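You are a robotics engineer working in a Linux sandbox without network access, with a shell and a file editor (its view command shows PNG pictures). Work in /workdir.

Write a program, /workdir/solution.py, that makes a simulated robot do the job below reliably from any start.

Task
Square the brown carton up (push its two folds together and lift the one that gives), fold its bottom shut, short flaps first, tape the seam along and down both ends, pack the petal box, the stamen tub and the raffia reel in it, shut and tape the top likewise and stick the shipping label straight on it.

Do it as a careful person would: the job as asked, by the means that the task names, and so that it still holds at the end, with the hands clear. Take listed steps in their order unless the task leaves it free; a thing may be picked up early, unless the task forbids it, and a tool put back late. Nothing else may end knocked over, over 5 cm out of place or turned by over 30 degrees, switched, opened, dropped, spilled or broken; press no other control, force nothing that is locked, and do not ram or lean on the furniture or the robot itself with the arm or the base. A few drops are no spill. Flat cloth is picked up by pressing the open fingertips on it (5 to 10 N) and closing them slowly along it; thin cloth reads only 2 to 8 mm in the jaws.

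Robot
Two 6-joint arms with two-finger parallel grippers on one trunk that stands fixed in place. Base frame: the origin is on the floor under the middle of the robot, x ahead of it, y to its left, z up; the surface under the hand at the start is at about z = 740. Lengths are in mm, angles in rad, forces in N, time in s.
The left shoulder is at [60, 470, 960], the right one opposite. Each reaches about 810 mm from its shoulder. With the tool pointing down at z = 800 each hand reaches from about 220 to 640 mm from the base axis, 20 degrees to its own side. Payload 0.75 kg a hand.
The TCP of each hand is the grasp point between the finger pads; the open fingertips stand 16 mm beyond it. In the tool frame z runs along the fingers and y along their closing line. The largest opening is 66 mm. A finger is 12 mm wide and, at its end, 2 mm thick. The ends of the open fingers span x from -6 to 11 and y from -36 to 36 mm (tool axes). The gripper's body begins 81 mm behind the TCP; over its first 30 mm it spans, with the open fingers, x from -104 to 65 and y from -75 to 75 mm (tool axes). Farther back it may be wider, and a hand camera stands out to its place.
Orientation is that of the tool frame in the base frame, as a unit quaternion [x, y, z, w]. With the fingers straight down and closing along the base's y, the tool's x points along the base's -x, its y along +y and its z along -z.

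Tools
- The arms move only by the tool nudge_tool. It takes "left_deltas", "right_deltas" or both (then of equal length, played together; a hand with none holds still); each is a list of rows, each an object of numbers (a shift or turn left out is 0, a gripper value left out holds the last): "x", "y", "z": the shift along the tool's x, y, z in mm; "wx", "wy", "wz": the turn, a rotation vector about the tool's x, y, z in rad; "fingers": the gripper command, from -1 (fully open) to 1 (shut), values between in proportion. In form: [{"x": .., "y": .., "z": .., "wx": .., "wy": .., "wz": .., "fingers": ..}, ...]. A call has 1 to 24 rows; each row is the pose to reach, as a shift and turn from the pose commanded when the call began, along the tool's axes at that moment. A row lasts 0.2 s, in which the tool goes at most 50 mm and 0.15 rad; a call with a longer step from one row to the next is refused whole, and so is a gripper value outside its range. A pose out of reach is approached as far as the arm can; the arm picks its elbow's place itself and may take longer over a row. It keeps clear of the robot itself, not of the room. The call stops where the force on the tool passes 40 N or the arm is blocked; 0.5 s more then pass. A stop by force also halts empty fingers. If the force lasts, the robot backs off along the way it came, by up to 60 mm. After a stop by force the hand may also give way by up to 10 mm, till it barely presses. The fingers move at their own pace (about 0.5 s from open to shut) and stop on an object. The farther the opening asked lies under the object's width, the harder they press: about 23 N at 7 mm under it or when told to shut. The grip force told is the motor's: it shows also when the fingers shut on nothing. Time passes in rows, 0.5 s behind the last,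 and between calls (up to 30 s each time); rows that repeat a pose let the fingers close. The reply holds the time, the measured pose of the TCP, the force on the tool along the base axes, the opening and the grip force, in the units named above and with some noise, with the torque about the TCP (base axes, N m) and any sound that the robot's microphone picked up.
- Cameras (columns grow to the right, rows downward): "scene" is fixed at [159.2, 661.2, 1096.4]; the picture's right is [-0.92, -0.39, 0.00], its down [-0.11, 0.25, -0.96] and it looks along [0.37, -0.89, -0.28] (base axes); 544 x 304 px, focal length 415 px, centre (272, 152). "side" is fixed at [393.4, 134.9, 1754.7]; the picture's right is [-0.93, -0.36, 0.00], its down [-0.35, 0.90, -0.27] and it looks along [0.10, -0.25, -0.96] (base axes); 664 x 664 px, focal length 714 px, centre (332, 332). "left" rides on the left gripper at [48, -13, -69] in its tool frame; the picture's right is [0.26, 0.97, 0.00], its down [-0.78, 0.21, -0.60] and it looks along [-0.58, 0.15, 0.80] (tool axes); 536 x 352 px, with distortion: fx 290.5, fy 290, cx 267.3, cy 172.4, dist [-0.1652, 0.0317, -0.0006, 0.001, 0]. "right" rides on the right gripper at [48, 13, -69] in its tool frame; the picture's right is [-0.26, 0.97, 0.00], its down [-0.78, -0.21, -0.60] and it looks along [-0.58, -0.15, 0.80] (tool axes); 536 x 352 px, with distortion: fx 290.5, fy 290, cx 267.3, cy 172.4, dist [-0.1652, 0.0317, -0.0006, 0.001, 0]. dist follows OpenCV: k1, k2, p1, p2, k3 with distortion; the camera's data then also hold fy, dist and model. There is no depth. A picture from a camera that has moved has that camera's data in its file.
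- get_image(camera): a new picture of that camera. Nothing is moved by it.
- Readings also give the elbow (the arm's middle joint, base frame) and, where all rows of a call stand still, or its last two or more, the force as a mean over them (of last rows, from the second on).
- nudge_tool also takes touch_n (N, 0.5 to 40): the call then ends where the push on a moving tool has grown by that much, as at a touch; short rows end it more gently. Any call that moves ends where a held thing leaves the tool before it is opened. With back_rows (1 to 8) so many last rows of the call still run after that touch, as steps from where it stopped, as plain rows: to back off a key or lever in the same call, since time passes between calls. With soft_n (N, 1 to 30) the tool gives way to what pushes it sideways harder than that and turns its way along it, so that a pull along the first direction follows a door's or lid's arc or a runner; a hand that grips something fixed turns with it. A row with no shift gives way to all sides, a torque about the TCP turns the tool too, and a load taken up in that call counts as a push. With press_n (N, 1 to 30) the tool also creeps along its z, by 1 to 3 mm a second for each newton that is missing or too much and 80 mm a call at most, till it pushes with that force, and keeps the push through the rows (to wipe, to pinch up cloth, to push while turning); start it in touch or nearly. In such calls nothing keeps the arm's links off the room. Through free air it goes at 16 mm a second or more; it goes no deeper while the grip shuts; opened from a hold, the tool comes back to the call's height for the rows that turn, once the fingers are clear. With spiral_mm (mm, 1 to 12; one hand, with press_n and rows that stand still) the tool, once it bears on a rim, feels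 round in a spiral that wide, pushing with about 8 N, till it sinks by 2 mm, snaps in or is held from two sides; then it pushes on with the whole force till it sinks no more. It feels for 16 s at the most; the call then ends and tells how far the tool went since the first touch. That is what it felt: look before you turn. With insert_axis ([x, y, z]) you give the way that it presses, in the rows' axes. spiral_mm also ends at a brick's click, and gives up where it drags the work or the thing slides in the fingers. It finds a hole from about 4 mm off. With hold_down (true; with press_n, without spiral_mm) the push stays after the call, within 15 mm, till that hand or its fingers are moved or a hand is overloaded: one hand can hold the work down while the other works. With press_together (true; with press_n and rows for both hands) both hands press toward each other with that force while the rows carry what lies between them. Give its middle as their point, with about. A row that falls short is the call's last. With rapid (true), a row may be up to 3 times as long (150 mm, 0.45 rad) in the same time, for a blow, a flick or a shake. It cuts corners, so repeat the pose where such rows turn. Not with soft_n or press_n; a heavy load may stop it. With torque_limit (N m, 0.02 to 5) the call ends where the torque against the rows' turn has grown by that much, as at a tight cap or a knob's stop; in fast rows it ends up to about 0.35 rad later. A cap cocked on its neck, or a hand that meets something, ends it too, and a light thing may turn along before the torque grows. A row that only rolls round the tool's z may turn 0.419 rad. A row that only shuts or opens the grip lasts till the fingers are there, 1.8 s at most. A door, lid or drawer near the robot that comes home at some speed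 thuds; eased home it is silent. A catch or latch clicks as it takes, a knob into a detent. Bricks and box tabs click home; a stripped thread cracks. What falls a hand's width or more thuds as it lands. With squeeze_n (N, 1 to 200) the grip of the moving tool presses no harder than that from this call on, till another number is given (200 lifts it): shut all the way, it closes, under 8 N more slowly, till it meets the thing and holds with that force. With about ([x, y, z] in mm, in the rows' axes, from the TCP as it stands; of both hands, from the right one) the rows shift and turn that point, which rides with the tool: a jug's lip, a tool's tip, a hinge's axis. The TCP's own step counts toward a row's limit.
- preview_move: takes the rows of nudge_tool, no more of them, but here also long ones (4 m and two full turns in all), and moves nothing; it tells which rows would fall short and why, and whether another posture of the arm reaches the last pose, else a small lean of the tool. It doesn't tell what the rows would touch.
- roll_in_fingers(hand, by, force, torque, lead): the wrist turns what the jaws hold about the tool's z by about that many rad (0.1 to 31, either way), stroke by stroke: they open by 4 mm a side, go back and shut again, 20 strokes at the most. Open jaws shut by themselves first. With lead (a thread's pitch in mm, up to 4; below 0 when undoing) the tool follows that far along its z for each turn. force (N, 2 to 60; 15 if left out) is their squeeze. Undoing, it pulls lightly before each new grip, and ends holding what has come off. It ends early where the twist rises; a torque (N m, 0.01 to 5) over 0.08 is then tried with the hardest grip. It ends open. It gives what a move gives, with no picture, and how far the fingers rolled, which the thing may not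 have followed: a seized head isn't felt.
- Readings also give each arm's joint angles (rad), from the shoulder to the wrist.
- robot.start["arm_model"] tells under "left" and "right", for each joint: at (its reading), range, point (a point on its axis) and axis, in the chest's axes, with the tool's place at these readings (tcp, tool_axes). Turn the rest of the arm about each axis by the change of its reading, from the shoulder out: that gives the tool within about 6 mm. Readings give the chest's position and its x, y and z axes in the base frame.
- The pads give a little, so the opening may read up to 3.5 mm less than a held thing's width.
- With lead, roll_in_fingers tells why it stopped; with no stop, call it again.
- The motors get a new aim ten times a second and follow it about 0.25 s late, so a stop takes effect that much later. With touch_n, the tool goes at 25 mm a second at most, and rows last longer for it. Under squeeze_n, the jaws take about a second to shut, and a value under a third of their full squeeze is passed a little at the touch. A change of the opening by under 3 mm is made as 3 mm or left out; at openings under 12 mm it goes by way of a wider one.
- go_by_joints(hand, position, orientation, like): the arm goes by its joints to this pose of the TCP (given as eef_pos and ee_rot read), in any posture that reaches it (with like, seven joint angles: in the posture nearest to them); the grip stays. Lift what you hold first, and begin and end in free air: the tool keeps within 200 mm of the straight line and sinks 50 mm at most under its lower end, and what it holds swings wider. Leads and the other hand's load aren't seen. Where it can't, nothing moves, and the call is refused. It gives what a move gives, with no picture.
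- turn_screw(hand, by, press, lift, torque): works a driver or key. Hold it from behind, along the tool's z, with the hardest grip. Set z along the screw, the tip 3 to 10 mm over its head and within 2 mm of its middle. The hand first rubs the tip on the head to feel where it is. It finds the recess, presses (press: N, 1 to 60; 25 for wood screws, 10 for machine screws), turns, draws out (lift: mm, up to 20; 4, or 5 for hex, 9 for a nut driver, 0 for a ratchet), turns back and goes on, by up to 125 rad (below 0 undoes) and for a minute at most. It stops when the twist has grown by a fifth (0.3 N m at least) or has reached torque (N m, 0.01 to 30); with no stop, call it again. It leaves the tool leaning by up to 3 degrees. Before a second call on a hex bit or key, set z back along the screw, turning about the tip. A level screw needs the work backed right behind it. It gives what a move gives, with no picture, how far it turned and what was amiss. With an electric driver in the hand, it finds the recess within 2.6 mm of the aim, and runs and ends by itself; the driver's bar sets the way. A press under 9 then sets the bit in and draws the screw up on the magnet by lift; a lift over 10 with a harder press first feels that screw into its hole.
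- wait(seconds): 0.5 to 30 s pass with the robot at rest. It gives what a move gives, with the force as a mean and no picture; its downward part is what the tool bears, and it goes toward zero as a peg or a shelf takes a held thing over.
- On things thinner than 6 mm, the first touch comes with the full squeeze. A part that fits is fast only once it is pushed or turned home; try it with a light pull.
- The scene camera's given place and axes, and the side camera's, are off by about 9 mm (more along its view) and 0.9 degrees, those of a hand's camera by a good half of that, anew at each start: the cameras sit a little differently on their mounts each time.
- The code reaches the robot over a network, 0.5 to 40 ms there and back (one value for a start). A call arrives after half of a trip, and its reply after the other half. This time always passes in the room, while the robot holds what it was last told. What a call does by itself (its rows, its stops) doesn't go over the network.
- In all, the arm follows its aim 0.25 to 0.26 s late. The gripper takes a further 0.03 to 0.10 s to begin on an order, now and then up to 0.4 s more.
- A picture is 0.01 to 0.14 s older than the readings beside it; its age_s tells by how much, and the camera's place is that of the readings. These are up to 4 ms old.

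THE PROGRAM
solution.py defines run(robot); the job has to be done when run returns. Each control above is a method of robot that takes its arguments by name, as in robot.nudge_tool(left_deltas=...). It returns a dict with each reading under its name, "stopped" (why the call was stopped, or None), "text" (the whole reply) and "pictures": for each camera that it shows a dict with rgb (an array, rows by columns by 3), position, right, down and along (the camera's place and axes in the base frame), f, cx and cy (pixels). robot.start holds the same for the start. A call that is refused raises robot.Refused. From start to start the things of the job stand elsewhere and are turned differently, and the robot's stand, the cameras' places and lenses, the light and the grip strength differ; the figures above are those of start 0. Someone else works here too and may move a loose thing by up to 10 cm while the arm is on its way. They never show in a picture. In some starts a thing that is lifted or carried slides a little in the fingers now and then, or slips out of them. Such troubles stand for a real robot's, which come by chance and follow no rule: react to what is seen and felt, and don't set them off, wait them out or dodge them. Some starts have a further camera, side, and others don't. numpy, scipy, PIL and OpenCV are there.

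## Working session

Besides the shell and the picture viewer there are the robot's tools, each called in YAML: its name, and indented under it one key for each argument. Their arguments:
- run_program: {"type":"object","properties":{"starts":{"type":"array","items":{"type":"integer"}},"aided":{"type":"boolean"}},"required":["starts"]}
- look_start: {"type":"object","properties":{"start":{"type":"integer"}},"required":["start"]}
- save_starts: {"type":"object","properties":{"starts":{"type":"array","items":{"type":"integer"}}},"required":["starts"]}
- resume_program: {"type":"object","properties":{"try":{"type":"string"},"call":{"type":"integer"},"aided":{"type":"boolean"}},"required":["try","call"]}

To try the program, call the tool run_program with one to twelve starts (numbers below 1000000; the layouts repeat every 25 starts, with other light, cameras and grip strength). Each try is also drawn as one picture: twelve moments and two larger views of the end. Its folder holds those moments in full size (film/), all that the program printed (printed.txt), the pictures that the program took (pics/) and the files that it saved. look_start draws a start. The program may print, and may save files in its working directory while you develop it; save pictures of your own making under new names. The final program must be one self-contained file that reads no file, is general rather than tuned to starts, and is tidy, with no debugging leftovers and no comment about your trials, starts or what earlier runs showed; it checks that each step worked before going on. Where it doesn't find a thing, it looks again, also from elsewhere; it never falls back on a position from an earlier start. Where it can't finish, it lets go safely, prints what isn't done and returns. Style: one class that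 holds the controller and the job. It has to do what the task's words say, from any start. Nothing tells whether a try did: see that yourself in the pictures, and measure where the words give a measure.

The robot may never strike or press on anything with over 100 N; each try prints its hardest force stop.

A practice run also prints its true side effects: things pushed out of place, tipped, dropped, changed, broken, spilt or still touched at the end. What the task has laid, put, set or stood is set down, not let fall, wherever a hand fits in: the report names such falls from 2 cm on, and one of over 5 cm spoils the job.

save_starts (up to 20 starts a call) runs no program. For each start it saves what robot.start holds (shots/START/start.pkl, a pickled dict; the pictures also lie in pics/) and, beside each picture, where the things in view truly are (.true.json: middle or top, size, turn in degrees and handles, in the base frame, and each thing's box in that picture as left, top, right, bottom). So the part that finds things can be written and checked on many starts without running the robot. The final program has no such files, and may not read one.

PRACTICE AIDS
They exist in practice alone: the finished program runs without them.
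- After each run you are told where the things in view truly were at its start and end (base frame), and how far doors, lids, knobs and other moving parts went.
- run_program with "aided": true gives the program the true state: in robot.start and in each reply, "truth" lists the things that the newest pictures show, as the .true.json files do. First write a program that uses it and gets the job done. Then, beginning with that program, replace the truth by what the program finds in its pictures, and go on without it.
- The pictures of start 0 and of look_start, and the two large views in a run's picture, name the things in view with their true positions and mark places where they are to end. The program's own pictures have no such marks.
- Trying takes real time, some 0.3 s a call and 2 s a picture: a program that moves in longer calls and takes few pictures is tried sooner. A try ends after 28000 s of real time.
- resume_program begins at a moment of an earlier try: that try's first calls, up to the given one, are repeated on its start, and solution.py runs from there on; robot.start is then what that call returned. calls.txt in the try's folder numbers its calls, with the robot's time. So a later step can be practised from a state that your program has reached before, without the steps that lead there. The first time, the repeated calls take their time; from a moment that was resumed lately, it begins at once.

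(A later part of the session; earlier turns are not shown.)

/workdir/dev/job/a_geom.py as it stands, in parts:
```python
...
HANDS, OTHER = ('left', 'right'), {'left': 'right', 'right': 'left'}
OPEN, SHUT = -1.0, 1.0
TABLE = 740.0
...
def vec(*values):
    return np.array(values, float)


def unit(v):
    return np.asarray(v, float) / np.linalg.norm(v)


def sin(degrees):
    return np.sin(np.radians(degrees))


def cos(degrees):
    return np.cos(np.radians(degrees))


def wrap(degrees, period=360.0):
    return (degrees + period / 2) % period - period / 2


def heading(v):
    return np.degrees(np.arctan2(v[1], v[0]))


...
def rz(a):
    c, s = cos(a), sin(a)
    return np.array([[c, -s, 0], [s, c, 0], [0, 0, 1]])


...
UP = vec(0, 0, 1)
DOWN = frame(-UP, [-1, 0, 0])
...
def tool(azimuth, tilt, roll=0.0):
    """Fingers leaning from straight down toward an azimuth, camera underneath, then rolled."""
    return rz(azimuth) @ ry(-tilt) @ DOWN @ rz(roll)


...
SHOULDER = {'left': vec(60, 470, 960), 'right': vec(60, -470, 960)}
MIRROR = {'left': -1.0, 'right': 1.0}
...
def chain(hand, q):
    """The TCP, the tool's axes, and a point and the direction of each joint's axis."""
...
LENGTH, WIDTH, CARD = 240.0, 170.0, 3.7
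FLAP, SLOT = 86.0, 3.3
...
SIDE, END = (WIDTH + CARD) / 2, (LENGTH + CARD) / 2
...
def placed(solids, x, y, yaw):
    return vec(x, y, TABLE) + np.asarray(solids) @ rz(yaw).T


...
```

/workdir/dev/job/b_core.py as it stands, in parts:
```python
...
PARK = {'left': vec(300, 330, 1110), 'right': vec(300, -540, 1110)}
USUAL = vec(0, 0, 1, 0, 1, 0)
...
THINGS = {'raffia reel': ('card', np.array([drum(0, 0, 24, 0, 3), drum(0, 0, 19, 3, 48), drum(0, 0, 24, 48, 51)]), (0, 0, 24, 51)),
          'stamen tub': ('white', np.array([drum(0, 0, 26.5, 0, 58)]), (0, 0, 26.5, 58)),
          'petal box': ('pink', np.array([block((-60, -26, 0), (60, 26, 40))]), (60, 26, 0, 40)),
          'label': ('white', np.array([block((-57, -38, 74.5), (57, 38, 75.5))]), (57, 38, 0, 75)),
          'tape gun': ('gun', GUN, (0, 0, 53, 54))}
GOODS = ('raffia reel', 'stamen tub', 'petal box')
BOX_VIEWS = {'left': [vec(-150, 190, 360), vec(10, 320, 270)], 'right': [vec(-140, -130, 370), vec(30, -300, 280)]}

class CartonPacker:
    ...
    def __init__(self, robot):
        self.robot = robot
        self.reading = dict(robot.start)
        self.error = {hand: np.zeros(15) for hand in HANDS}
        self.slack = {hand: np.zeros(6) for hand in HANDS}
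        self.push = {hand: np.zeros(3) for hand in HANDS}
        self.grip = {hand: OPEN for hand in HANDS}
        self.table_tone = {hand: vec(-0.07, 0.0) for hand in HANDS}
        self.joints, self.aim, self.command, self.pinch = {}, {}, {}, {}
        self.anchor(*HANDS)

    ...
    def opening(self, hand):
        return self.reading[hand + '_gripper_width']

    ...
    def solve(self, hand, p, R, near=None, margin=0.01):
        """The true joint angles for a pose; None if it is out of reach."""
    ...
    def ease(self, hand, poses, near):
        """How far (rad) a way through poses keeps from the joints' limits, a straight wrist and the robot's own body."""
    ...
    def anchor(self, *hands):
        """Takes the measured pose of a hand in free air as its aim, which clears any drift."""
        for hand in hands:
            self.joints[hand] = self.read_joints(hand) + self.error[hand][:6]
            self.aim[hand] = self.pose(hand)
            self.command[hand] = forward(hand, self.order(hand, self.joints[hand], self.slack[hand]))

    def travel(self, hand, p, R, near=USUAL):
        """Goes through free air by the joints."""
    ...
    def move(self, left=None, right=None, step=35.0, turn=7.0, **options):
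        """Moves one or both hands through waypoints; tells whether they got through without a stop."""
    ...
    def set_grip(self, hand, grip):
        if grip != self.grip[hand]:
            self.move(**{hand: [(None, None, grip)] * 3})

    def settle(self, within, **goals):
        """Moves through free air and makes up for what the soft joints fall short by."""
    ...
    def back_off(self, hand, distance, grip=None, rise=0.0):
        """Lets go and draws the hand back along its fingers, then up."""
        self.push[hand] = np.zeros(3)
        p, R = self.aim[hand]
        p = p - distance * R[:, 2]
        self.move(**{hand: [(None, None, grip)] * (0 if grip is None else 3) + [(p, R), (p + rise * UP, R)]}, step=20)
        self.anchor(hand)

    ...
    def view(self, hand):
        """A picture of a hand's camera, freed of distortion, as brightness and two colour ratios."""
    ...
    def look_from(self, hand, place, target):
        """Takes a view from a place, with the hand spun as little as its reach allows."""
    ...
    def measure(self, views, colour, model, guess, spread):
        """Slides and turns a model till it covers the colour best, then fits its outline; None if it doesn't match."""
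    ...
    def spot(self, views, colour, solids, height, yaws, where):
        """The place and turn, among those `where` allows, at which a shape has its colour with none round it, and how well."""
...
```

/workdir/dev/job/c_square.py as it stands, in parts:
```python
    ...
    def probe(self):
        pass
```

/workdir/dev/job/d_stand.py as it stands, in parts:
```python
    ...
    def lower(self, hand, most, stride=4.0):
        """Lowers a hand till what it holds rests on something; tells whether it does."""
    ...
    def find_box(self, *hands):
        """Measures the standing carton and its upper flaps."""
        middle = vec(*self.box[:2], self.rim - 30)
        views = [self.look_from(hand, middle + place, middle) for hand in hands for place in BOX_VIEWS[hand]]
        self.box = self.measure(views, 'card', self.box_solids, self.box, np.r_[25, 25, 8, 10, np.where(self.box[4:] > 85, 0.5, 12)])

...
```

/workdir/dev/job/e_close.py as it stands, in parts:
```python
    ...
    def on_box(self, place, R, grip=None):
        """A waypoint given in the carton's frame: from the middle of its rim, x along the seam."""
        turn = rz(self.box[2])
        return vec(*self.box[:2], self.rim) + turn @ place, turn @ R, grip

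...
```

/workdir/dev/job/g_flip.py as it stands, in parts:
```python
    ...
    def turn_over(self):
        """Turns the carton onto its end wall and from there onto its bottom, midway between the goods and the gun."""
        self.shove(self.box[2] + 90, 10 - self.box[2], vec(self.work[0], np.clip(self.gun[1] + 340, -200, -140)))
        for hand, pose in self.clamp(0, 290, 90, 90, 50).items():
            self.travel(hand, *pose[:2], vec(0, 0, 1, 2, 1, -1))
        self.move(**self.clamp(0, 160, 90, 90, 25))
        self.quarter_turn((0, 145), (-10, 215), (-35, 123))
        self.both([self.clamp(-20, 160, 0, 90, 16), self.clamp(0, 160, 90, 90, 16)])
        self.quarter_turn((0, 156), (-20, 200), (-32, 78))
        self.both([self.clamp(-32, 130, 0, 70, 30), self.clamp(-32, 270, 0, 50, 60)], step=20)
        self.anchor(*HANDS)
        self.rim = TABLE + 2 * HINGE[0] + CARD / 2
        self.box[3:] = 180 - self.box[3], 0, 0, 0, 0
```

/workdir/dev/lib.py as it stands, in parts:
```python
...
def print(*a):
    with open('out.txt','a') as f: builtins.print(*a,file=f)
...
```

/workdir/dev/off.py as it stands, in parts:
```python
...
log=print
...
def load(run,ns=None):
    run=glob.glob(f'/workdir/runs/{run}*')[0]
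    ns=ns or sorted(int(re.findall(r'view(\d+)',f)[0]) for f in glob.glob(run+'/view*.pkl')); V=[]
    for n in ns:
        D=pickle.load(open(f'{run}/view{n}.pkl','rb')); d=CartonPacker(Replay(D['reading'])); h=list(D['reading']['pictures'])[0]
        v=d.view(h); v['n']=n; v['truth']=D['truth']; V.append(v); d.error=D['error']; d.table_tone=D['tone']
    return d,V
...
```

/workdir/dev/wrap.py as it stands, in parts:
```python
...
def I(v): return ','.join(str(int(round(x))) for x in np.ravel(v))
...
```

```bash
cd /workdir; cat > dev/job/c_goods.py <<'E'

    # ------------------------------------------------------------ finding and moving the loose things

    def sight(self, name, views, radius):
        """Measures a thing in the views, within a radius of where it was last seen; tells whether it is there."""
        colour, solids, (length, _, _, height) = THINGS[name]
        last, label = self.things[name], self.things['label']

        def where(x, y):
            return (np.hypot(x - last[0], y - last[1]) < radius) & ((np.hypot(x - label[0], y - label[1]) > 50) | (name not in GOODS))

        yaws = range(-180, 180, 10) if name == 'tape gun' else range(-90, 90, 10) if length else [0]
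        at, score = self.spot(views, colour, solids, height, yaws, where)
        log('  spot', name, at, round(score, 2))
        at = self.measure(views, colour, lambda at: placed(solids, *at), at, (6, 6, 5)) if score > 0.4 else None
        if at is not None:
            self.things[name] = at
        return at is not None

    def look_at(self, hand, x, y, side=0.0, height=320.0):
        target = vec(x, y, TABLE + 30)
        return self.look_from(hand, target + rz(heading(SHOULDER[hand] - target) + side) @ vec(110, 0, height), target)

    def scan(self, hand):
        """Views of the table on a hand's side of the carton."""
        x, y = self.middle
        return [self.look_at(hand, x + ahead, y + aside, 0, 400) for ahead, aside in SCANS[hand]]

    def find(self, hand, name):
        """Looks for a thing where it was last seen, then all over that side of the table; tells whether it is there."""
        for sides in ((-40, 40), (0, 80), (-80, 20)):
            if self.sight(name, [self.look_at(hand, *self.things[name][:2], side) for side in sides], 130):
                return True
            self.sight(name, self.scan(hand), 500)
        return False

    def prisms(self, without=None):
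        """What stands about: rows of place, turn, half length, half width, rounding and top."""
        rows = [(*self.things[name], *THINGS[name][2][:3], TABLE + THINGS[name][2][3]) for name in self.loose if name != without]
        rows.append((*placed([14, 0, 0], *self.things['label'])[:2], self.things['label'][2], 72, 60, 0, TABLE + 76))
        if self.box is not None:
            rows.append((*self.box[:3], END + 4, SIDE + 4, 0, self.rim + FLAP))
        return np.array(rows + [(0, 0, 0, 185, 600, 0, TABLE + 95), (0, 0, 0, 999, 999, 0, TABLE - 10)])

    @staticmethod
    def room(balls, prisms):
        """The least distance between balls (place and radius) and upright prisms."""
        x, y, yaw, length, width, rounding, top = prisms.T
        dx, dy = balls[:, :1] - x, balls[:, 1:2] - y
        beyond = np.abs([dx * cos(yaw) + dy * sin(yaw), dy * cos(yaw) - dx * sin(yaw)]) - np.array([length, width])[:, None]
        return (np.hypot(np.maximum(np.hypot(*np.maximum(beyond, 0)) - rounding, 0), np.maximum(balls[:, 2:3] - top, 0)) - balls[:, 3:]).min()

    def arm_balls(self, hand, p, R):
        """Balls that fill the open hand and the near half of the forearm."""
        q = self.solve(hand, p, R, USUAL)
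        balls = np.c_[p + HAND_BALLS[:, :3] @ R.T, HAND_BALLS[:, 3]]
        if q is None:
            return balls
        elbow, wrist = chain(hand, q)[2][2:4]
        return np.r_[balls, [(*(wrist + share * (elbow - wrist)), 33) for share in (0.12, 0.25, 0.38, 0.5)]]

    def grip_way(self, hand, at, azimuth, tilt):
        """From high up, by a place where the camera sees a thing between the fingers, to the grip on it."""
        p, R = vec(*at[:2], TABLE + GRIP_HEIGHT), tool(azimuth, tilt)
        before = p - 95 * R[:, 2]
        return [(vec(*(before + 35 * unit(SHOULDER[hand] - before))[:2], self.clear_height), R), (before, R), (p, R)]

    def best_grip(self, hand, name, at, tilts):
        """How good (up to 1) the best grip on a thing at a place is for reach and room, and its azimuth and tilt."""
        prisms, best = self.prisms(name), (-np.inf, None, None)
        azimuths = at[2] + np.array([0, 180]) if THINGS[name][2][0] else heading(vec(*at[:2], 0) - SHOULDER[hand]) + np.arange(-120, 121, 20)
        for azimuth, tilt in itertools.product(sorted(azimuths, key=lambda a: abs(wrap(a - 40 * MIRROR[hand]))), tilts):
            way = self.grip_way(hand, at, azimuth, tilt)
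            places = [a[0] + share * (b[0] - a[0]) for a, b in zip(way, way[1:]) for share in (0.35, 0.7, 1)]
            worth = min(self.ease(hand, way, USUAL) / 0.3, 1)
            if worth > best[0]:
                worth = min(worth, self.room(np.concatenate([self.arm_balls(hand, p, way[0][1]) for p in places]), prisms) / 20)
            if worth > best[0]:
                best = worth, azimuth, tilt
            if best[0] >= 1:
                break
        return best

    def holds(self, hand):
        return self.opening(hand) > 15

    def pick(self, hand, name, tilts):
        """Takes a thing after a last look at it and lifts it a little; returns the grip's azimuth and tilt, or None."""
        worth, azimuth, tilt = self.best_grip(hand, name, self.things[name], tilts)
        log(' pick', hand, name, self.things[name], round(worth, 2), azimuth, tilt)
        if worth < 0:
            return None
        planned = self.things[name]
        way = self.grip_way(hand, planned, azimuth, tilt)
        self.set_grip(hand, OPEN)
        self.travel(hand, *way[0])
        self.move(**{hand: way[1]})
        self.settle(2, **{hand: way[1]})
        if self.sight(name, [self.view(hand)], 40) and np.linalg.norm((self.things[name] - planned)[:2]) < 15:
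            azimuth += wrap(self.things[name][2] - azimuth, 180) * (THINGS[name][2][0] > 0)
            p, R = self.grip_way(hand, self.things[name], azimuth, tilt)[2]
            self.settle(1.5, **{hand: (p - 60 * R[:, 2], R)})
            if self.move(**{hand: (p, R)}, step=12):
                self.set_grip(hand, SHUT)
                self.move(**{hand: (p + 25 * UP, R)}, step=10)
                self.probe()
                if self.holds(hand):
                    return azimuth, tilt
        self.move(**{hand: [(None, None, OPEN)] * 3 + way[1::-1]})
        return None

    def set_down(self, hand, p, R):
        """Lowers what a hand holds to where it should rest and on till it does, and lets go."""
        self.settle(2, **{hand: (p + 14 * UP, R)})
        self.lower(hand, 28)
        self.set_grip(hand, OPEN)

    def free_places(self, name, near):
        """Places on the table, nearest first, where a thing would stand well clear of the rest."""
        x, y = self.middle
        length, width, rounding, _ = THINGS[name][2]
        places = itertools.product(x + np.arange(-80, 30, 20), np.arange(-30, y + 440, 20), range(-90, 90, 30) if length else [0])
        for at in sorted(places, key=lambda at: np.hypot(*np.subtract(at[:2], near))):
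            body = placed([[share * (length - width), 0, 20] for share in (-1, 0, 1)], *at)
            if self.room(np.c_[body, np.full(3, 1.3 * width + rounding)], self.prisms(name)[:-1]) > 20:
                yield vec(*at)

    def shift(self, name, near, worth):
        """The left hand moves a thing to a free place; `worth(place)` tells how well (up to 1) a place will do."""
        grip = self.pick('left', name, (30, 45, 15, 0, -20))
        if grip is None:
            return
        best = (-np.inf,)
        for at in itertools.islice((at for at in self.free_places(name, near) if worth(at) > 0), 40):
            good, azimuth, _ = self.best_grip('left', name, at, grip[1:])
            best = max(best, (min(good, worth(at), 0.8), at, azimuth), key=lambda choice: choice[0])
            if best[0] >= 0.8:
                break
        log(' shift', best)
        at, azimuth = best[1:] if best[0] > 0 else (self.things[name], grip[0])
        way = self.grip_way('left', at, azimuth, grip[1])
        (start, axes), (p, R) = self.aim['left'], way[2]
        if self.move(left=[(start + 75 * UP, axes), (p + 100 * UP, R), (p + 25 * UP, R)], step=25) and self.holds('left'):
            self.set_down('left', p, R)
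            self.things[name] = at
            self.probe()
            self.move(left=way[1::-1])
        else:
            self.back_off('left', 0, OPEN, 130)
E
cat > dev/job/h_pack.py <<'E'

    # ------------------------------------------------------------ packing

    def slot_way(self, name, tilt):
        """The right hand's way down to a thing's place in the carton, with the gripper's body midway between the flaps."""
        along, across, azimuth = SLOTS[name]
        p, R, _ = self.on_box(vec(along, across, TABLE + 2 * CARD + GRIP_HEIGHT - self.rim), tool(azimuth, tilt))
        return [(p + rise * UP, R) for rise in (self.clear_height - p[2], 190, 25, 0)]

    def stow(self, name, tilts):
        """The right hand sets a thing into the carton; tells whether it did."""
        grip = self.pick('right', name, tilts)
        if grip is None:
            return False
        high, before, _ = self.grip_way('right', self.things[name], *grip)
        self.move(right=[(before[0] + 25 * UP, before[1]), high], step=25)
        way = self.slot_way(name, grip[1])
        if self.holds('right'):
            self.travel('right', *way[0])
            self.settle(1.5, right=way[1])
        if not self.holds('right'):
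            self.back_off('right', 0, OPEN, 40)
            return False
        self.move(right=way[2], step=15)
        self.probe()
        self.set_down('right', *way[3])
        self.probe()
        self.move(right=way[2::-1], step=20)
        self.anchor('right')
        return True

    def pack(self):
        """The right hand packs the goods; the left one first brings those that it can't get at."""
        for name in GOODS:
            tilts = (10, 20, 0) if name == 'petal box' else (45,)

            def worth(at):
                return self.best_grip('right', name, at, tilts)[0]

            for _ in range(6):
                self.travel('right', PARK['right'], DOWN)
                if not self.find('left', name):
                    raise RuntimeError(f'the {name} is not to be found')
                if worth(self.things[name]) < 0.5:
                    self.shift(name, (self.box[0], self.box[1] + 190), worth)
                    continue
                self.travel('left', PARK['left'], DOWN)
                self.find_box('right')
                if self.stow(name, tilts):
                    self.loose.remove(name)
                    break
            else:
                raise RuntimeError(f'the {name} could not be packed')
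E
python3 - <<'E'
p='dev/job/b_core.py'; s=open(p).read()
s=s.replace("""BOX_VIEWS =""","""GRIP_HEIGHT = 30.0
# Along the seam, across it, and the hand's azimuth.
SLOTS = {'raffia reel': (80, 36, 34), 'stamen tub': (80, -34, -32), 'petal box': (-14, 0, 0)}
SCANS = {'left': [(-60, 170), (-60, 370), (80, 370), (80, 190)], 'right': [(0, -330), (0, -480), (110, -400)]}
HAND_BALLS = np.array([(x, side * y, z, radius) for side in (-1, 1) for x, y, z, radius in (
    (2, 35, 10, 7), (0, 38, -10, 9), (-2, 43, -35, 14), (-4, 48, -60, 19), (-2, 56, -92, 24), (-2, 20, -92, 24), (47, 13, -80, 25))]
    + [(-45, 0, -103, 26), (-82, 0, -103, 28), (0, 0, -130, 34), (0, 0, -170, 34), (0, 0, -205, 34)], float)
BOX_VIEWS =""")
s=s.replace("""        self.joints, self.aim, self.command, self.pinch = {}, {}, {}, {}
""","""        self.joints, self.aim, self.command, self.pinch, self.things = {}, {}, {}, {}, {}
        self.loose, self.box, self.gun_home, self.clear_height = list(GOODS), None, None, 1030.0
""")
open(p,'w').write(s)
E
cat > tmp/o4.py <<'E'
exec(open('/workdir/dev/off.py').read())
import time
L=pickle.load(open('/workdir/tmp/layouts.pkl','rb'))
d,V=load('096',[477]) if 0 else load('101'); d.error={h:np.zeros(15) for h in HANDS}
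for k in range(25):
    T=L[k]; xc,yc=T['brown carton']['centre'][:2]; d.middle=vec(xc,yc); d.loose=list(GOODS)
    d.things={n:vec(*T[n]['centre'][:2],wrap(T[n]['yaw'],180)) for n in GOODS}; d.things['label']=vec(*T['shipping label']['centre'][:2],T['shipping label']['yaw']+90)
    d.rim=843.3; d.box=vec(np.clip(xc-20,410,490)-8,np.clip(yc-60,-200,-140),7,90,0,0,0,0); o=f'{k}'; t=time.time()
    for name in GOODS:
        tilts = (10, 20, 0) if name == 'petal box' else (45,)
        w=lambda at: d.best_grip('right',name,at,tilts)[0]
        r=d.best_grip('right',name,d.things[name],tilts); o+=' | R%.1f'%r[0]
        if r[0]<.5:
            l=d.best_grip('left',name,d.things[name],(30,45,15,0,-20)); o+=' L%.1f t%d'%(l[0],l[2]); best=(-np.inf,)
            for at in itertools.islice((at for at in d.free_places(name,(d.box[0],d.box[1]+190)) if w(at)>0),40):
                g,az,_=d.best_grip('left',name,at,l[2:]); best=max(best,(min(g,w(at),.8),at,az),key=lambda c:c[0])
                if best[0]>=.8: break
            o+=' ->%.1f %s'%(best[0],I(best[1])) if len(best)>1 else ' NONE'
        d.loose.remove(name)
    o+=' | slots '+' '.join('%.2f'%d.ease('right',d.slot_way(n,t_),USUAL) for n,t_ in zip(GOODS+GOODS[2:],(45,45,0,20)))
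    print(o,'%.0fs'%(time.time()-t))
E
python3 tmp/o4.py
```

```text
0 | R-3.3 L0.7 t15 ->0.8 434,-10,0 | R-3.3 L1.0 t30 ->0.8 474,-10,0 | R-3.3 L1.0 t30 ->0.8 434,30,60 | slots 0.14 0.39 0.51 0.51 1s
1 | R0.7 | R-3.3 L1.0 t15 ->0.8 392,10,0 | R-3.3 L1.0 t15 ->0.8 392,10,0 | slots 0.06 0.51 0.65 0.45 0s
2 | R-0.6 L1.0 t15 ->0.1 355,190,0 | R0.5 | R1.0 | slots 0.08 0.52 0.66 0.43 1s
3 | R-0.1 L0.7 t15 ->0.4 455,-30,0 | R-3.3 L1.0 t15 ->0.4 455,-30,0 | R-3.3 L1.0 t15 ->0.5 455,30,60 | slots 0.14 0.39 0.51 0.51 2s
4 | R0.6 | R-3.3 L1.0 t15 ->0.8 441,10,0 | R-3.3 L1.0 t30 ->0.8 421,-10,0 | slots 0.12 0.44 0.57 0.47 0s
5 | R0.1 L0.6 t30 ->0.3 414,-30,0 | R-3.3 L1.0 t15 ->0.3 414,-30,0 | R0.2 L1.0 t30 ->0.8 414,-10,0 | slots 0.08 0.52 0.66 0.43 1s
6 | R-0.6 L0.5 t15 NONE | R-3.3 L1.0 t15 NONE | R1.0 | slots 0.13 0.41 0.53 0.50 0s
7 | R0.8 | R-3.3 L1.0 t15 ->0.8 418,-10,0 | R-3.3 L1.0 t30 ->0.8 418,-10,0 | slots 0.10 0.48 0.62 0.45 0s
8 | R-0.2 L1.0 t15 ->0.2 415,-10,0 | R-3.3 L1.0 t15 ->0.4 395,130,0 | R1.0 | slots 0.07 0.53 0.66 0.43 2s
9 | R-3.3 L1.0 t15 ->0.8 353,110,0 | R-3.3 L1.0 t15 ->0.8 353,110,0 | R-3.3 L1.0 t30 ->0.8 353,70,30 | slots 0.02 0.42 0.57 0.55 3s
10 | R-0.2 L1.0 t15 ->0.8 445,30,0 | R-3.3 L1.0 t15 ->0.8 445,30,0 | R-3.3 L1.0 t30 ->0.8 405,10,0 | slots 0.09 0.40 0.52 0.53 1s
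11 | R-3.3 L1.0 t15 ->0.5 436,50,0 | R-3.3 L1.0 t15 ->0.5 436,50,0 | R-3.3 L1.0 t15 ->0.4 436,50,30 | slots 0.08 0.28 0.32 0.54 2s
12 | R-3.3 L0.3 t15 ->0.6 396,30,0 | R-3.3 L1.0 t15 ->0.6 396,30,0 | R-3.3 L1.0 t30 ->0.5 396,70,30 | slots 0.03 0.35 0.48 0.58 3s
13 | R-0.3 L1.0 t30 ->0.8 404,50,0 | R-3.3 L1.0 t15 ->0.8 404,50,0 | R-3.3 L1.0 t15 ->0.7 404,50,30 | slots 0.05 0.35 0.48 0.58 2s
14 | R0.5 | R-3.3 L1.0 t15 ->0.8 427,-10,0 | R-3.3 L1.0 t15 ->0.8 407,10,0 | slots 0.09 0.50 0.64 0.44 0s
15 | R0.3 L0.7 t30 ->0.8 460,10,0 | R-3.3 L1.0 t15 ->0.8 460,10,0 | R-3.3 L1.0 t45 ->0.8 420,-10,0 | slots 0.13 0.41 0.53 0.50 1s
16 | R1.0 | R-0.4 L0.9 t15 ->0.8 403,-10,0 | R-3.3 L1.0 t15 ->0.8 383,-10,-60 | slots 0.07 0.53 0.66 0.43 0s
17 | R-3.3 L1.0 t15 ->0.8 447,10,0 | R-3.3 L1.0 t15 ->0.8 447,10,0 | R-3.3 L1.0 t30 ->0.8 427,-10,0 | slots 0.14 0.40 0.51 0.51 1s
18 | R-0.3 L0.3 t15 ->0.8 408,-10,0 | R-3.3 L1.0 t15 ->0.8 408,-10,0 | R0.6 | slots 0.07 0.53 0.66 0.43 0s
19 | R-0.6 L1.0 t15 ->0.1 365,-10,0 | R-0.1 L1.0 t15 NONE | R1.0 | slots 0.07 0.53 0.66 0.43 1s
20 | R-0.4 L0.5 t30 ->0.1 409,150,0 | R-3.3 L1.0 t15 ->0.1 409,150,0 | R0.5 L1.0 t30 ->0.8 429,-10,0 | slots 0.13 0.43 0.55 0.48 1s
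21 | R-0.1 L0.8 t-20 ->0.3 472,10,0 | R-3.3 L1.0 t15 ->0.5 472,-10,0 | R0.9 | slots 0.08 0.48 0.62 0.46 2s
22 | R-3.3 L1.0 t15 ->0.8 355,110,0 | R-3.3 L1.0 t15 ->0.8 355,110,0 | R-3.3 L1.0 t30 ->0.8 355,70,30 | slots 0.02 0.42 0.56 0.55 3s
23 | R0.9 | R-3.3 L1.0 t15 ->0.8 451,10,0 | R-3.3 L1.0 t15 ->0.5 451,10,0 | slots 0.14 0.39 0.51 0.51 1s
24 | R-0.2 L1.0 t15 ->0.8 395,10,0 | R-3.3 L1.0 t15 ->0.8 395,10,0 | R-3.3 L1.0 t30 ->0.8 375,30,0 | slots 0.03 0.47 0.61 0.49 1s
```

```bash
cd /workdir; python3 - <<'E'
p='dev/job/b_core.py'; s=open(p).read()
a=s.index("GRIP_HEIGHT = 30.0"); b=s.index("SCANS =")
s=s[:a]+'''# Where each of the goods goes: along the seam, across it, and the right hand's azimuth and tilts.
SLOTS = {'raffia reel': (75, 33, 35, (38,)), 'stamen tub': (74, -33, -35, (38,)), 'petal box': (-22, 0, 0, (8, 16, 0))}
GRIP_HEIGHT = {'raffia reel': 39.0, 'stamen tub': 41.0, 'petal box': 28.0}
LEFT_TILTS = (15, 30, 0, 45, -20)
'''+s[b:]
open(p,'w').write(s)
p='dev/job/c_goods.py'; s=open(p).read()
s=s.replace("def grip_way(self, hand, at,","def grip_way(self, hand, name, at,").replace("TABLE + GRIP_HEIGHT)","TABLE + GRIP_HEIGHT[name])").replace("self.grip_way(hand, ","self.grip_way(hand, name, ").replace("self.grip_way('left', ","self.grip_way('left', name, ")
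a=s.index("    def shift(")
s=s[:a]+'''    def plan_shift(self, name, near, worth):
        """How good the left hand's best way is to move a thing to a free place, the place, and the hand's tilt.

        `worth(place)` tells how well, up to 1, a place will do.
        """
        grips = [(min(self.best_grip('left', name, self.things[name], [tilt])[0], 0.8), tilt) for tilt in LEFT_TILTS]
        best = (0.0, None, None)
        for at in self.free_places(name, near):
            most = worth(at)
            for good, tilt in grips:
                if min(good, most) > best[0]:
                    good = min(good, most, self.best_grip('left', name, at, [tilt])[0])
                    best = (good, at, tilt) if good > best[0] else best
            if best[0] >= max(grips)[0]:
                break
        return best

    def shift(self, name, at, tilt):
        """The left hand moves a thing to a place."""
        if self.pick('left', name, [tilt]) is None:
            return
        way = self.grip_way('left', name, at, self.best_grip('left', name, at, [tilt])[1], tilt)
        (start, axes), (p, R) = self.aim['left'], way[2]
        if self.move(left=[(start + 70 * UP, axes), (p + 95 * UP, R), (p + 25 * UP, R)], step=25) and self.holds('left'):
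            self.set_down('left', p, R)
            self.things[name] = at
            self.probe()
            self.move(left=way[1::-1])
        else:
            self.back_off('left', 0, OPEN, 130)
'''
open(p,'w').write(s)
p='dev/job/h_pack.py'; s=open(p).read()
s=s.replace("along, across, azimuth = SLOTS[name]","along, across, azimuth, _ = SLOTS[name]").replace("GRIP_HEIGHT -","GRIP_HEIGHT[name] -").replace("def stow(self, name, tilts)","def stow(self, name)").replace("self.pick('right', name, tilts)","self.pick('right', name, SLOTS[name][3])").replace("self.grip_way('right', ","self.grip_way('right', name, ")
a=s.index("    def pack(")
s=s[:a]+'''    def plan_packing(self):
        """The next of the goods, and the left hand's plan to bring it if the right one can't get at any."""
        def worth(name, at):
            return self.best_grip('right', name, at, SLOTS[name][3])[0]

        direct = max((worth(name, self.things[name]), name) for name in self.loose)
        if direct[0] > 0.55:
            return direct[1], None
        near = self.box[:2] + (0, 190)
        good, name, *plan = max((plan[0], name, *plan[1:]) for name in self.loose
                                for plan in [self.plan_shift(name, near, lambda at: worth(name, at) if at[1] < 170 else 0)])
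        if max(good, direct[0]) <= 0:
            raise RuntimeError('the goods are out of reach')
        return (name, plan) if good > direct[0] + 0.15 or direct[0] <= 0 else (direct[1], None)

    def pack(self):
        for _ in range(14):
            self.travel('right', PARK['right'], DOWN)
            for name in self.loose:
                if not self.find('left', name):
                    raise RuntimeError(f'the {name} is not to be found')
            name, plan = self.plan_packing()
            if plan:
                self.shift(name, *plan)
                continue
            self.travel('left', PARK['left'], DOWN)
            self.find_box('right')
            if self.stow(name):
                self.loose.remove(name)
            if not self.loose:
                return
        raise RuntimeError('the goods could not be packed')
'''
open(p,'w').write(s)
p='dev/job/g_flip.py'; s=open(p).read()
s=s.replace("10 - self.box[2]","4 - self.box[2]").replace("self.gun[1] + 340","self.gun[1] + 300")
open(p,'w').write(s)
E
cat > tmp/o4.py <<'E'
exec(open('/workdir/dev/off.py').read())
import time
L=pickle.load(open('/workdir/tmp/layouts.pkl','rb'))
d,V=load('101'); d.error={h:np.zeros(15) for h in HANDS}
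for k in range(25):
    T=L[k]; xc,yc=T['brown carton']['centre'][:2]; d.middle=vec(xc,yc); d.loose=list(GOODS)
    d.things={n:vec(*T[n]['centre'][:2],wrap(T[n]['yaw'],180)) for n in GOODS}; d.things['label']=vec(*T['shipping label']['centre'][:2],T['shipping label']['yaw']+90)
    d.rim=843.3; d.box=vec(np.clip(xc-20,410,490)-8,np.clip(yc-100,-200,-140),1,90,0,0,0,0); o=f'{k}'; t=time.time()
    try:
      for _ in range(8):
        if not d.loose: break
        name,plan=d.plan_packing()
        if plan: o+=' | %s L%.1f t%d->%s'%(name[0],d.best_grip('left',name,d.things[name],plan[1:])[0],plan[1],I(plan[0])); d.things[name]=plan[0]
        else: o+=' %s R%.1f'%(name[0],d.best_grip('right',name,d.things[name],SLOTS[name][3])[0]); d.loose.remove(name)
    except RuntimeError as e: o+=str(e)
    o+=' | slots '+' '.join('%.2f'%d.ease('right',d.slot_way(n,SLOTS[n][3][0]),USUAL) for n in GOODS)
    print(o,'%.0fs'%(time.time()-t))
E
python3 tmp/o4.py
```

```text
0 | s L1.0 t15->434,-10,0 s R0.9 | p L0.7 t45->434,-10,0 p R0.8 | r L0.7 t15->474,10,0 r R0.8 | slots 0.17 0.41 0.58 1s
1 r R0.8 | s L1.0 t15->392,-10,0 s R1.0 | p L1.0 t15->392,-10,0 p R1.0 | slots 0.00 0.56 0.64 0s
2 p R1.0 r R1.0 s R0.6 | slots -1.00 0.56 0.65 0s
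3 | s L1.0 t30->475,-30,0 s R0.7 | r L1.0 t30->475,-30,0 r R0.7 | p L0.8 t30->455,-10,0 p R0.6 | slots 0.17 0.41 0.58 2s
4 r R0.7 | s L1.0 t15->441,-10,0 s R0.8 | p L1.0 t30->421,-10,0 p R0.9 | slots 0.10 0.47 0.63 1s
5 r R0.7 | p L1.0 t30->414,-10,0 p R0.9 | s L1.0 t15->414,-10,0 s R1.0 | slots 0.00 0.56 0.64 1s
6 p R0.9 | s L1.0 t15->419,-10,0 s R1.0 | r L0.5 t15->459,-10,0 r R0.7 | slots 0.14 0.44 0.60 0s
7 r R1.0 | s L1.0 t15->438,-10,0 s R0.9 | p L1.0 t30->418,-10,0 p R0.9 | slots 0.05 0.52 0.68 0s
8 p R0.9 r R1.0 | s L1.0 t15->395,-10,0 s R1.0 | slots 0.00 0.56 0.64 0s
9 | s L1.0 t15->353,50,0 s R0.8 | r L1.0 t15->353,50,0 r R0.8 | p L1.0 t15->353,70,30 p R0.7 | slots 0.11 0.45 0.62 3s
10 | s L1.0 t15->465,10,0 s R0.9 | r L1.0 t15->465,10,0 r R0.9 | p L1.0 t30->425,-10,0 p R0.9 | slots 0.11 0.46 0.63 1s
11 | s L1.0 t15->436,90,0 s R0.6 | r L1.0 t15->436,90,0 r R0.6 | p L1.0 t15->436,50,30 p R0.2 | slots 0.23 0.31 0.49 3s
12 | s L1.0 t15->436,30,0 s R0.9 | r L1.0 t15->436,30,0 r R0.9 | p L1.0 t15->396,10,0 p R0.8 | slots 0.11 0.45 0.61 1s
13 | s L1.0 t15->444,-10,0 s R0.8 | r L1.0 t15->444,30,0 r R0.9 | p L1.0 t15->404,30,30 p R0.8 | slots 0.12 0.45 0.61 2s
14 | s L1.0 t15->427,-10,0 s R0.9 | r L1.0 t15->427,-10,0 r R0.9 | p L0.9 t-20->407,-10,0 p R1.0 | slots 0.03 0.54 0.66 1s
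15 | s L1.0 t15->460,10,0 s R0.9 | r L1.0 t15->460,10,0 r R0.9 | p L0.8 t30->420,-10,0 p R0.9 | slots 0.15 0.43 0.60 1s
16 r R1.0 | s L0.9 t15->403,-10,0 s R1.0 | p L1.0 t15->383,-30,-30 p R1.0 | slots 0.00 0.56 0.64 0s
17 | s L1.0 t15->467,10,0 s R0.9 | r L1.0 t15->467,10,0 r R0.9 | p L1.0 t30->427,-10,0 p R0.8 | slots 0.16 0.42 0.58 2s
18 | s L1.0 t15->408,-10,0 s R1.0 | p L1.0 t30->408,-10,0 p R1.0 | r L0.3 t15->408,-10,0 r R1.0 | slots 0.00 0.56 0.64 1s
19 r R0.4 p R1.0 | s L1.0 t15->405,-10,0 s R1.0 | slots 0.00 0.56 0.64 1s
20 | p L1.0 t30->409,-10,0 p R1.0 | s L1.0 t15->449,10,0 s R1.0 | r L0.9 t30->469,10,0 r R0.9 | slots 0.12 0.46 0.62 1s
21 p R0.8 r R0.8 | s L1.0 t15->432,-10,0 s R0.9 | slots 0.04 0.53 0.67 0s
22 | s L1.0 t15->355,50,0 s R0.8 | r L1.0 t15->355,50,0 r R0.8 | p L1.0 t15->355,70,30 p R0.6 | slots 0.11 0.45 0.62 3s
23 r R0.9 | s L1.0 t30->471,10,0 s R0.9 | p L0.7 t30->451,-10,0 p R0.6 | slots 0.17 0.41 0.58 1s
24 | s L1.0 t15->415,-10,0 s R1.0 | r L1.0 t15->415,-10,0 r R1.0 | p L1.0 t30->415,-10,0 p R0.9 | slots -1.00 0.56 0.65 0s
```

```bash
cd /workdir; ls; ls dev dev/job; wc -l dev/job/*.py; cat dev/wrap.py; cat dev/b.sh; cat dev/s.sh
```

```text
dev
pics
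runs
shots
solution.py
start0
tmp
dev:
b.sh
c.py
clear.py
e1.py
e10.py
e11.py
e12.py
e13.py
e14.py
e15.py
e16.py
e17.py
e18.py
e19.py
e2.py
e20.py
e21.py
e22.py
e23.py
e24.py
e25.py
e26.py
e27.py
e28.py
e29.py
e3.py
e30.py
e31.py
e32.py
e4.py
e5.py
e6.py
e7.py
e8.py
e9.py
f1.py
f2.py
f3.py
f4.py
f5.py
g.py
h.py
job
lib.py
mk.sh
mock.py
off.py
s.sh
t.py
v.py
wrap.py
z.py

dev/job:
a_geom.py
b_core.py
c_goods.py
c_square.py
d_stand.py
e_close.py
f_tape.py
g_flip.py
h_pack.py
  273 dev/job/a_geom.py
  413 dev/job/b_core.py
  157 dev/job/c_goods.py
   65 dev/job/c_square.py
   93 dev/job/d_stand.py
  170 dev/job/e_close.py
  152 dev/job/f_tape.py
   40 dev/job/g_flip.py
   63 dev/job/h_pack.py
 1426 total


# ======================================================== dev wrapper (not in the final program)
import pickle, builtins, traceback, os, time
np.set_printoptions(precision=1, suppress=True, linewidth=170)
def log(*a):
    with open('out.txt','a') as f: builtins.print(*a,file=f)
def I(v): return ','.join(str(int(round(x))) for x in np.ravel(v))
class Dev(CartonPacker):
    verbose=False
    def __init__(s,robot):
        s.n=0; s.truth={}; s.note(robot.start); CartonPacker.__init__(s,robot)
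    def note(s,r):
        for t in r.get('truth',[]): s.truth[t['name']]=t; t['n']=s.n
    def save(s):
        d={k:v for k,v in s.__dict__.items() if k not in('robot','reading')}; d['reading']={k:v for k,v in s.reading.items() if k!='pictures'}
        pickle.dump(d,open(f'state{s.n}.pkl','wb'))
    def call(s,name,**kw):
        r=CartonPacker.call(s,name,**kw); s.n+=1; s.note(r)
        extra=[l for l in r['text'].split('\n') if l and not l.startswith(('left_','right_','chest','time_s','stops so far','taken')) and 'allow a turn' not in l]
        if extra: log('  TEXT',s.n,[l[:150] for l in extra])
        return r
    def show(s,hands=HANDS,more=''):
        o=f'[{s.n}]'
        for h in hands:
            p,R=s.pose(h); o+=f" {h[0]} p={I(p)} e={I(p-s.aim[h][0])} F={I(s.force(h))}"+(f" w={s.opening(h):.1f}" if s.reading[h+'_gripper_force']>1 and s.opening(h)>0.5 else '')
        log(o,more)
    def move(s,left=None,right=None,**kw):
        ok=CartonPacker.move(s,left,right,**kw); s.save()
        if s.verbose or not ok: s.show([h for h,w in zip(HANDS,(left,right)) if w is not None])
        return ok
    def travel(s,*a,**k):
        CartonPacker.travel(s,*a,**k); s.save()
    def view(s,hand):
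        v=CartonPacker.view(s,hand); v['n']=s.n; s.save()
        pickle.dump(dict(reading=s.reading,error=s.error,tone=s.table_tone,truth=s.truth),open(f'view{s.n}.pkl','wb'))
        return v
    def look(s,cam,name=None):
        pic=s.call('get_image',camera=cam)['pictures'][cam]; s.save()
        if name: cv2.imwrite(f'{name}.png',pic['rgb'][:,:,::-1])
    def angles(s):
        T={k[13:]:t for k,t in s.truth.items() if k.startswith('brown carton') and t.get('n',0)>=s.n-2}
        g=lambda n:(f"{T[n]['now']:.0f}" if n in T else '?')
        w=[T[k]['now'] if k!='back wall' else 180-T[k]['now'] for k in('left wall','right wall','back wall') if k in T]
        t=T.get('')
        return ' '.join(['w',I(w[:1]),'B',*[g(k+' bottom flap') for k in ('front','back','left','right')],'T',*[g(k+' top flap') for k in ('front','back','left','right')],f"({I(t['centre'])} {t['yaw']:.0f} {t['tilt']})" if t else ''])
def resume(robot,run,n):
    import glob
    d=Dev.__new__(Dev); d.__dict__.update(pickle.load(open(glob.glob(f'/workdir/runs/{run}*/state{n}.pkl')[0],'rb'))); d.robot=robot
    return d
def run(robot):
    try: main(robot)
    except Exception as e: log('TRACE',repr(e),*[f'\n   {f.name}: {f.line[:110]}' for f in traceback.extract_tb(e.__traceback__)[1:] if f.name not in('move','rows','stations','call','travel')][-4:])
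def _probe(s,name=None,cam='side'):
    s.look(cam if cam in s.cams else 'scene',name or f'p{s.n}'); s.show(HANDS,s.angles())
Dev.probe=_probe; Dev.cams=('scene','side')
def true_gun(s):
    t=s.truth['red tape gun']; return vec(*(vec(*t['centre'][:2])+rz(t['yaw'])[:2,:2]@(44,14.7)-s.offset),t['yaw'])
def _gun(s):
    t=s.truth['red tape gun']; p,R=s.pose('right'); o=np.r_[s.offset,0]
    h=(vec(*t['handles'][0])-o-p)@R@GUN_IN_HAND; v=(vec(*t['centre'])-t['handles'][0])@R@GUN_IN_HAND
    tw=heading(v)-np.degrees(np.arctan2(18,94)); pv=np.degrees(np.arctan2(-v[2],v[0])); rol=h+ry(pv)@rz(tw)@vec(236,-31,0)
    w=(p+R@GUN_IN_HAND@rol-vec(*s.box[:2],s.rim))@rz(s.box[2])
    return f"t={s.reading['time_s']:.0f} gun h={I(h-vec(-46,-5.4,2))} tw={tw:.0f} pv={pv:.0f} roller={I(w)}"+('' if t.get('n',0)>=s.n-1 else ' STALE')
def _gprobe(s,cam='side'):
    s.look(cam,f'p{s.n}'); s.show(HANDS,_gun(s)+' '+s.angles().split('T')[1])
Dev.gprobe=_gprobe; Dev.offset=vec(-2.2,-2.8)
#!/bin/bash
cd /workdir; cat dev/job/[a-y]_*.py dev/wrap.py "$@" > solution.py
#!/bin/bash
# short log of the last run
cd /workdir; r=$(ls -td runs/* | head -1); echo $r; sed 's/^\(\[[0-9]*\]\) l p=.*r p=\(.*gun\)/\1 r p=\2/; s/\(roller=[-0-9,]*\) .*(/\1 (/' $r/out.txt | cut -c1-220
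```

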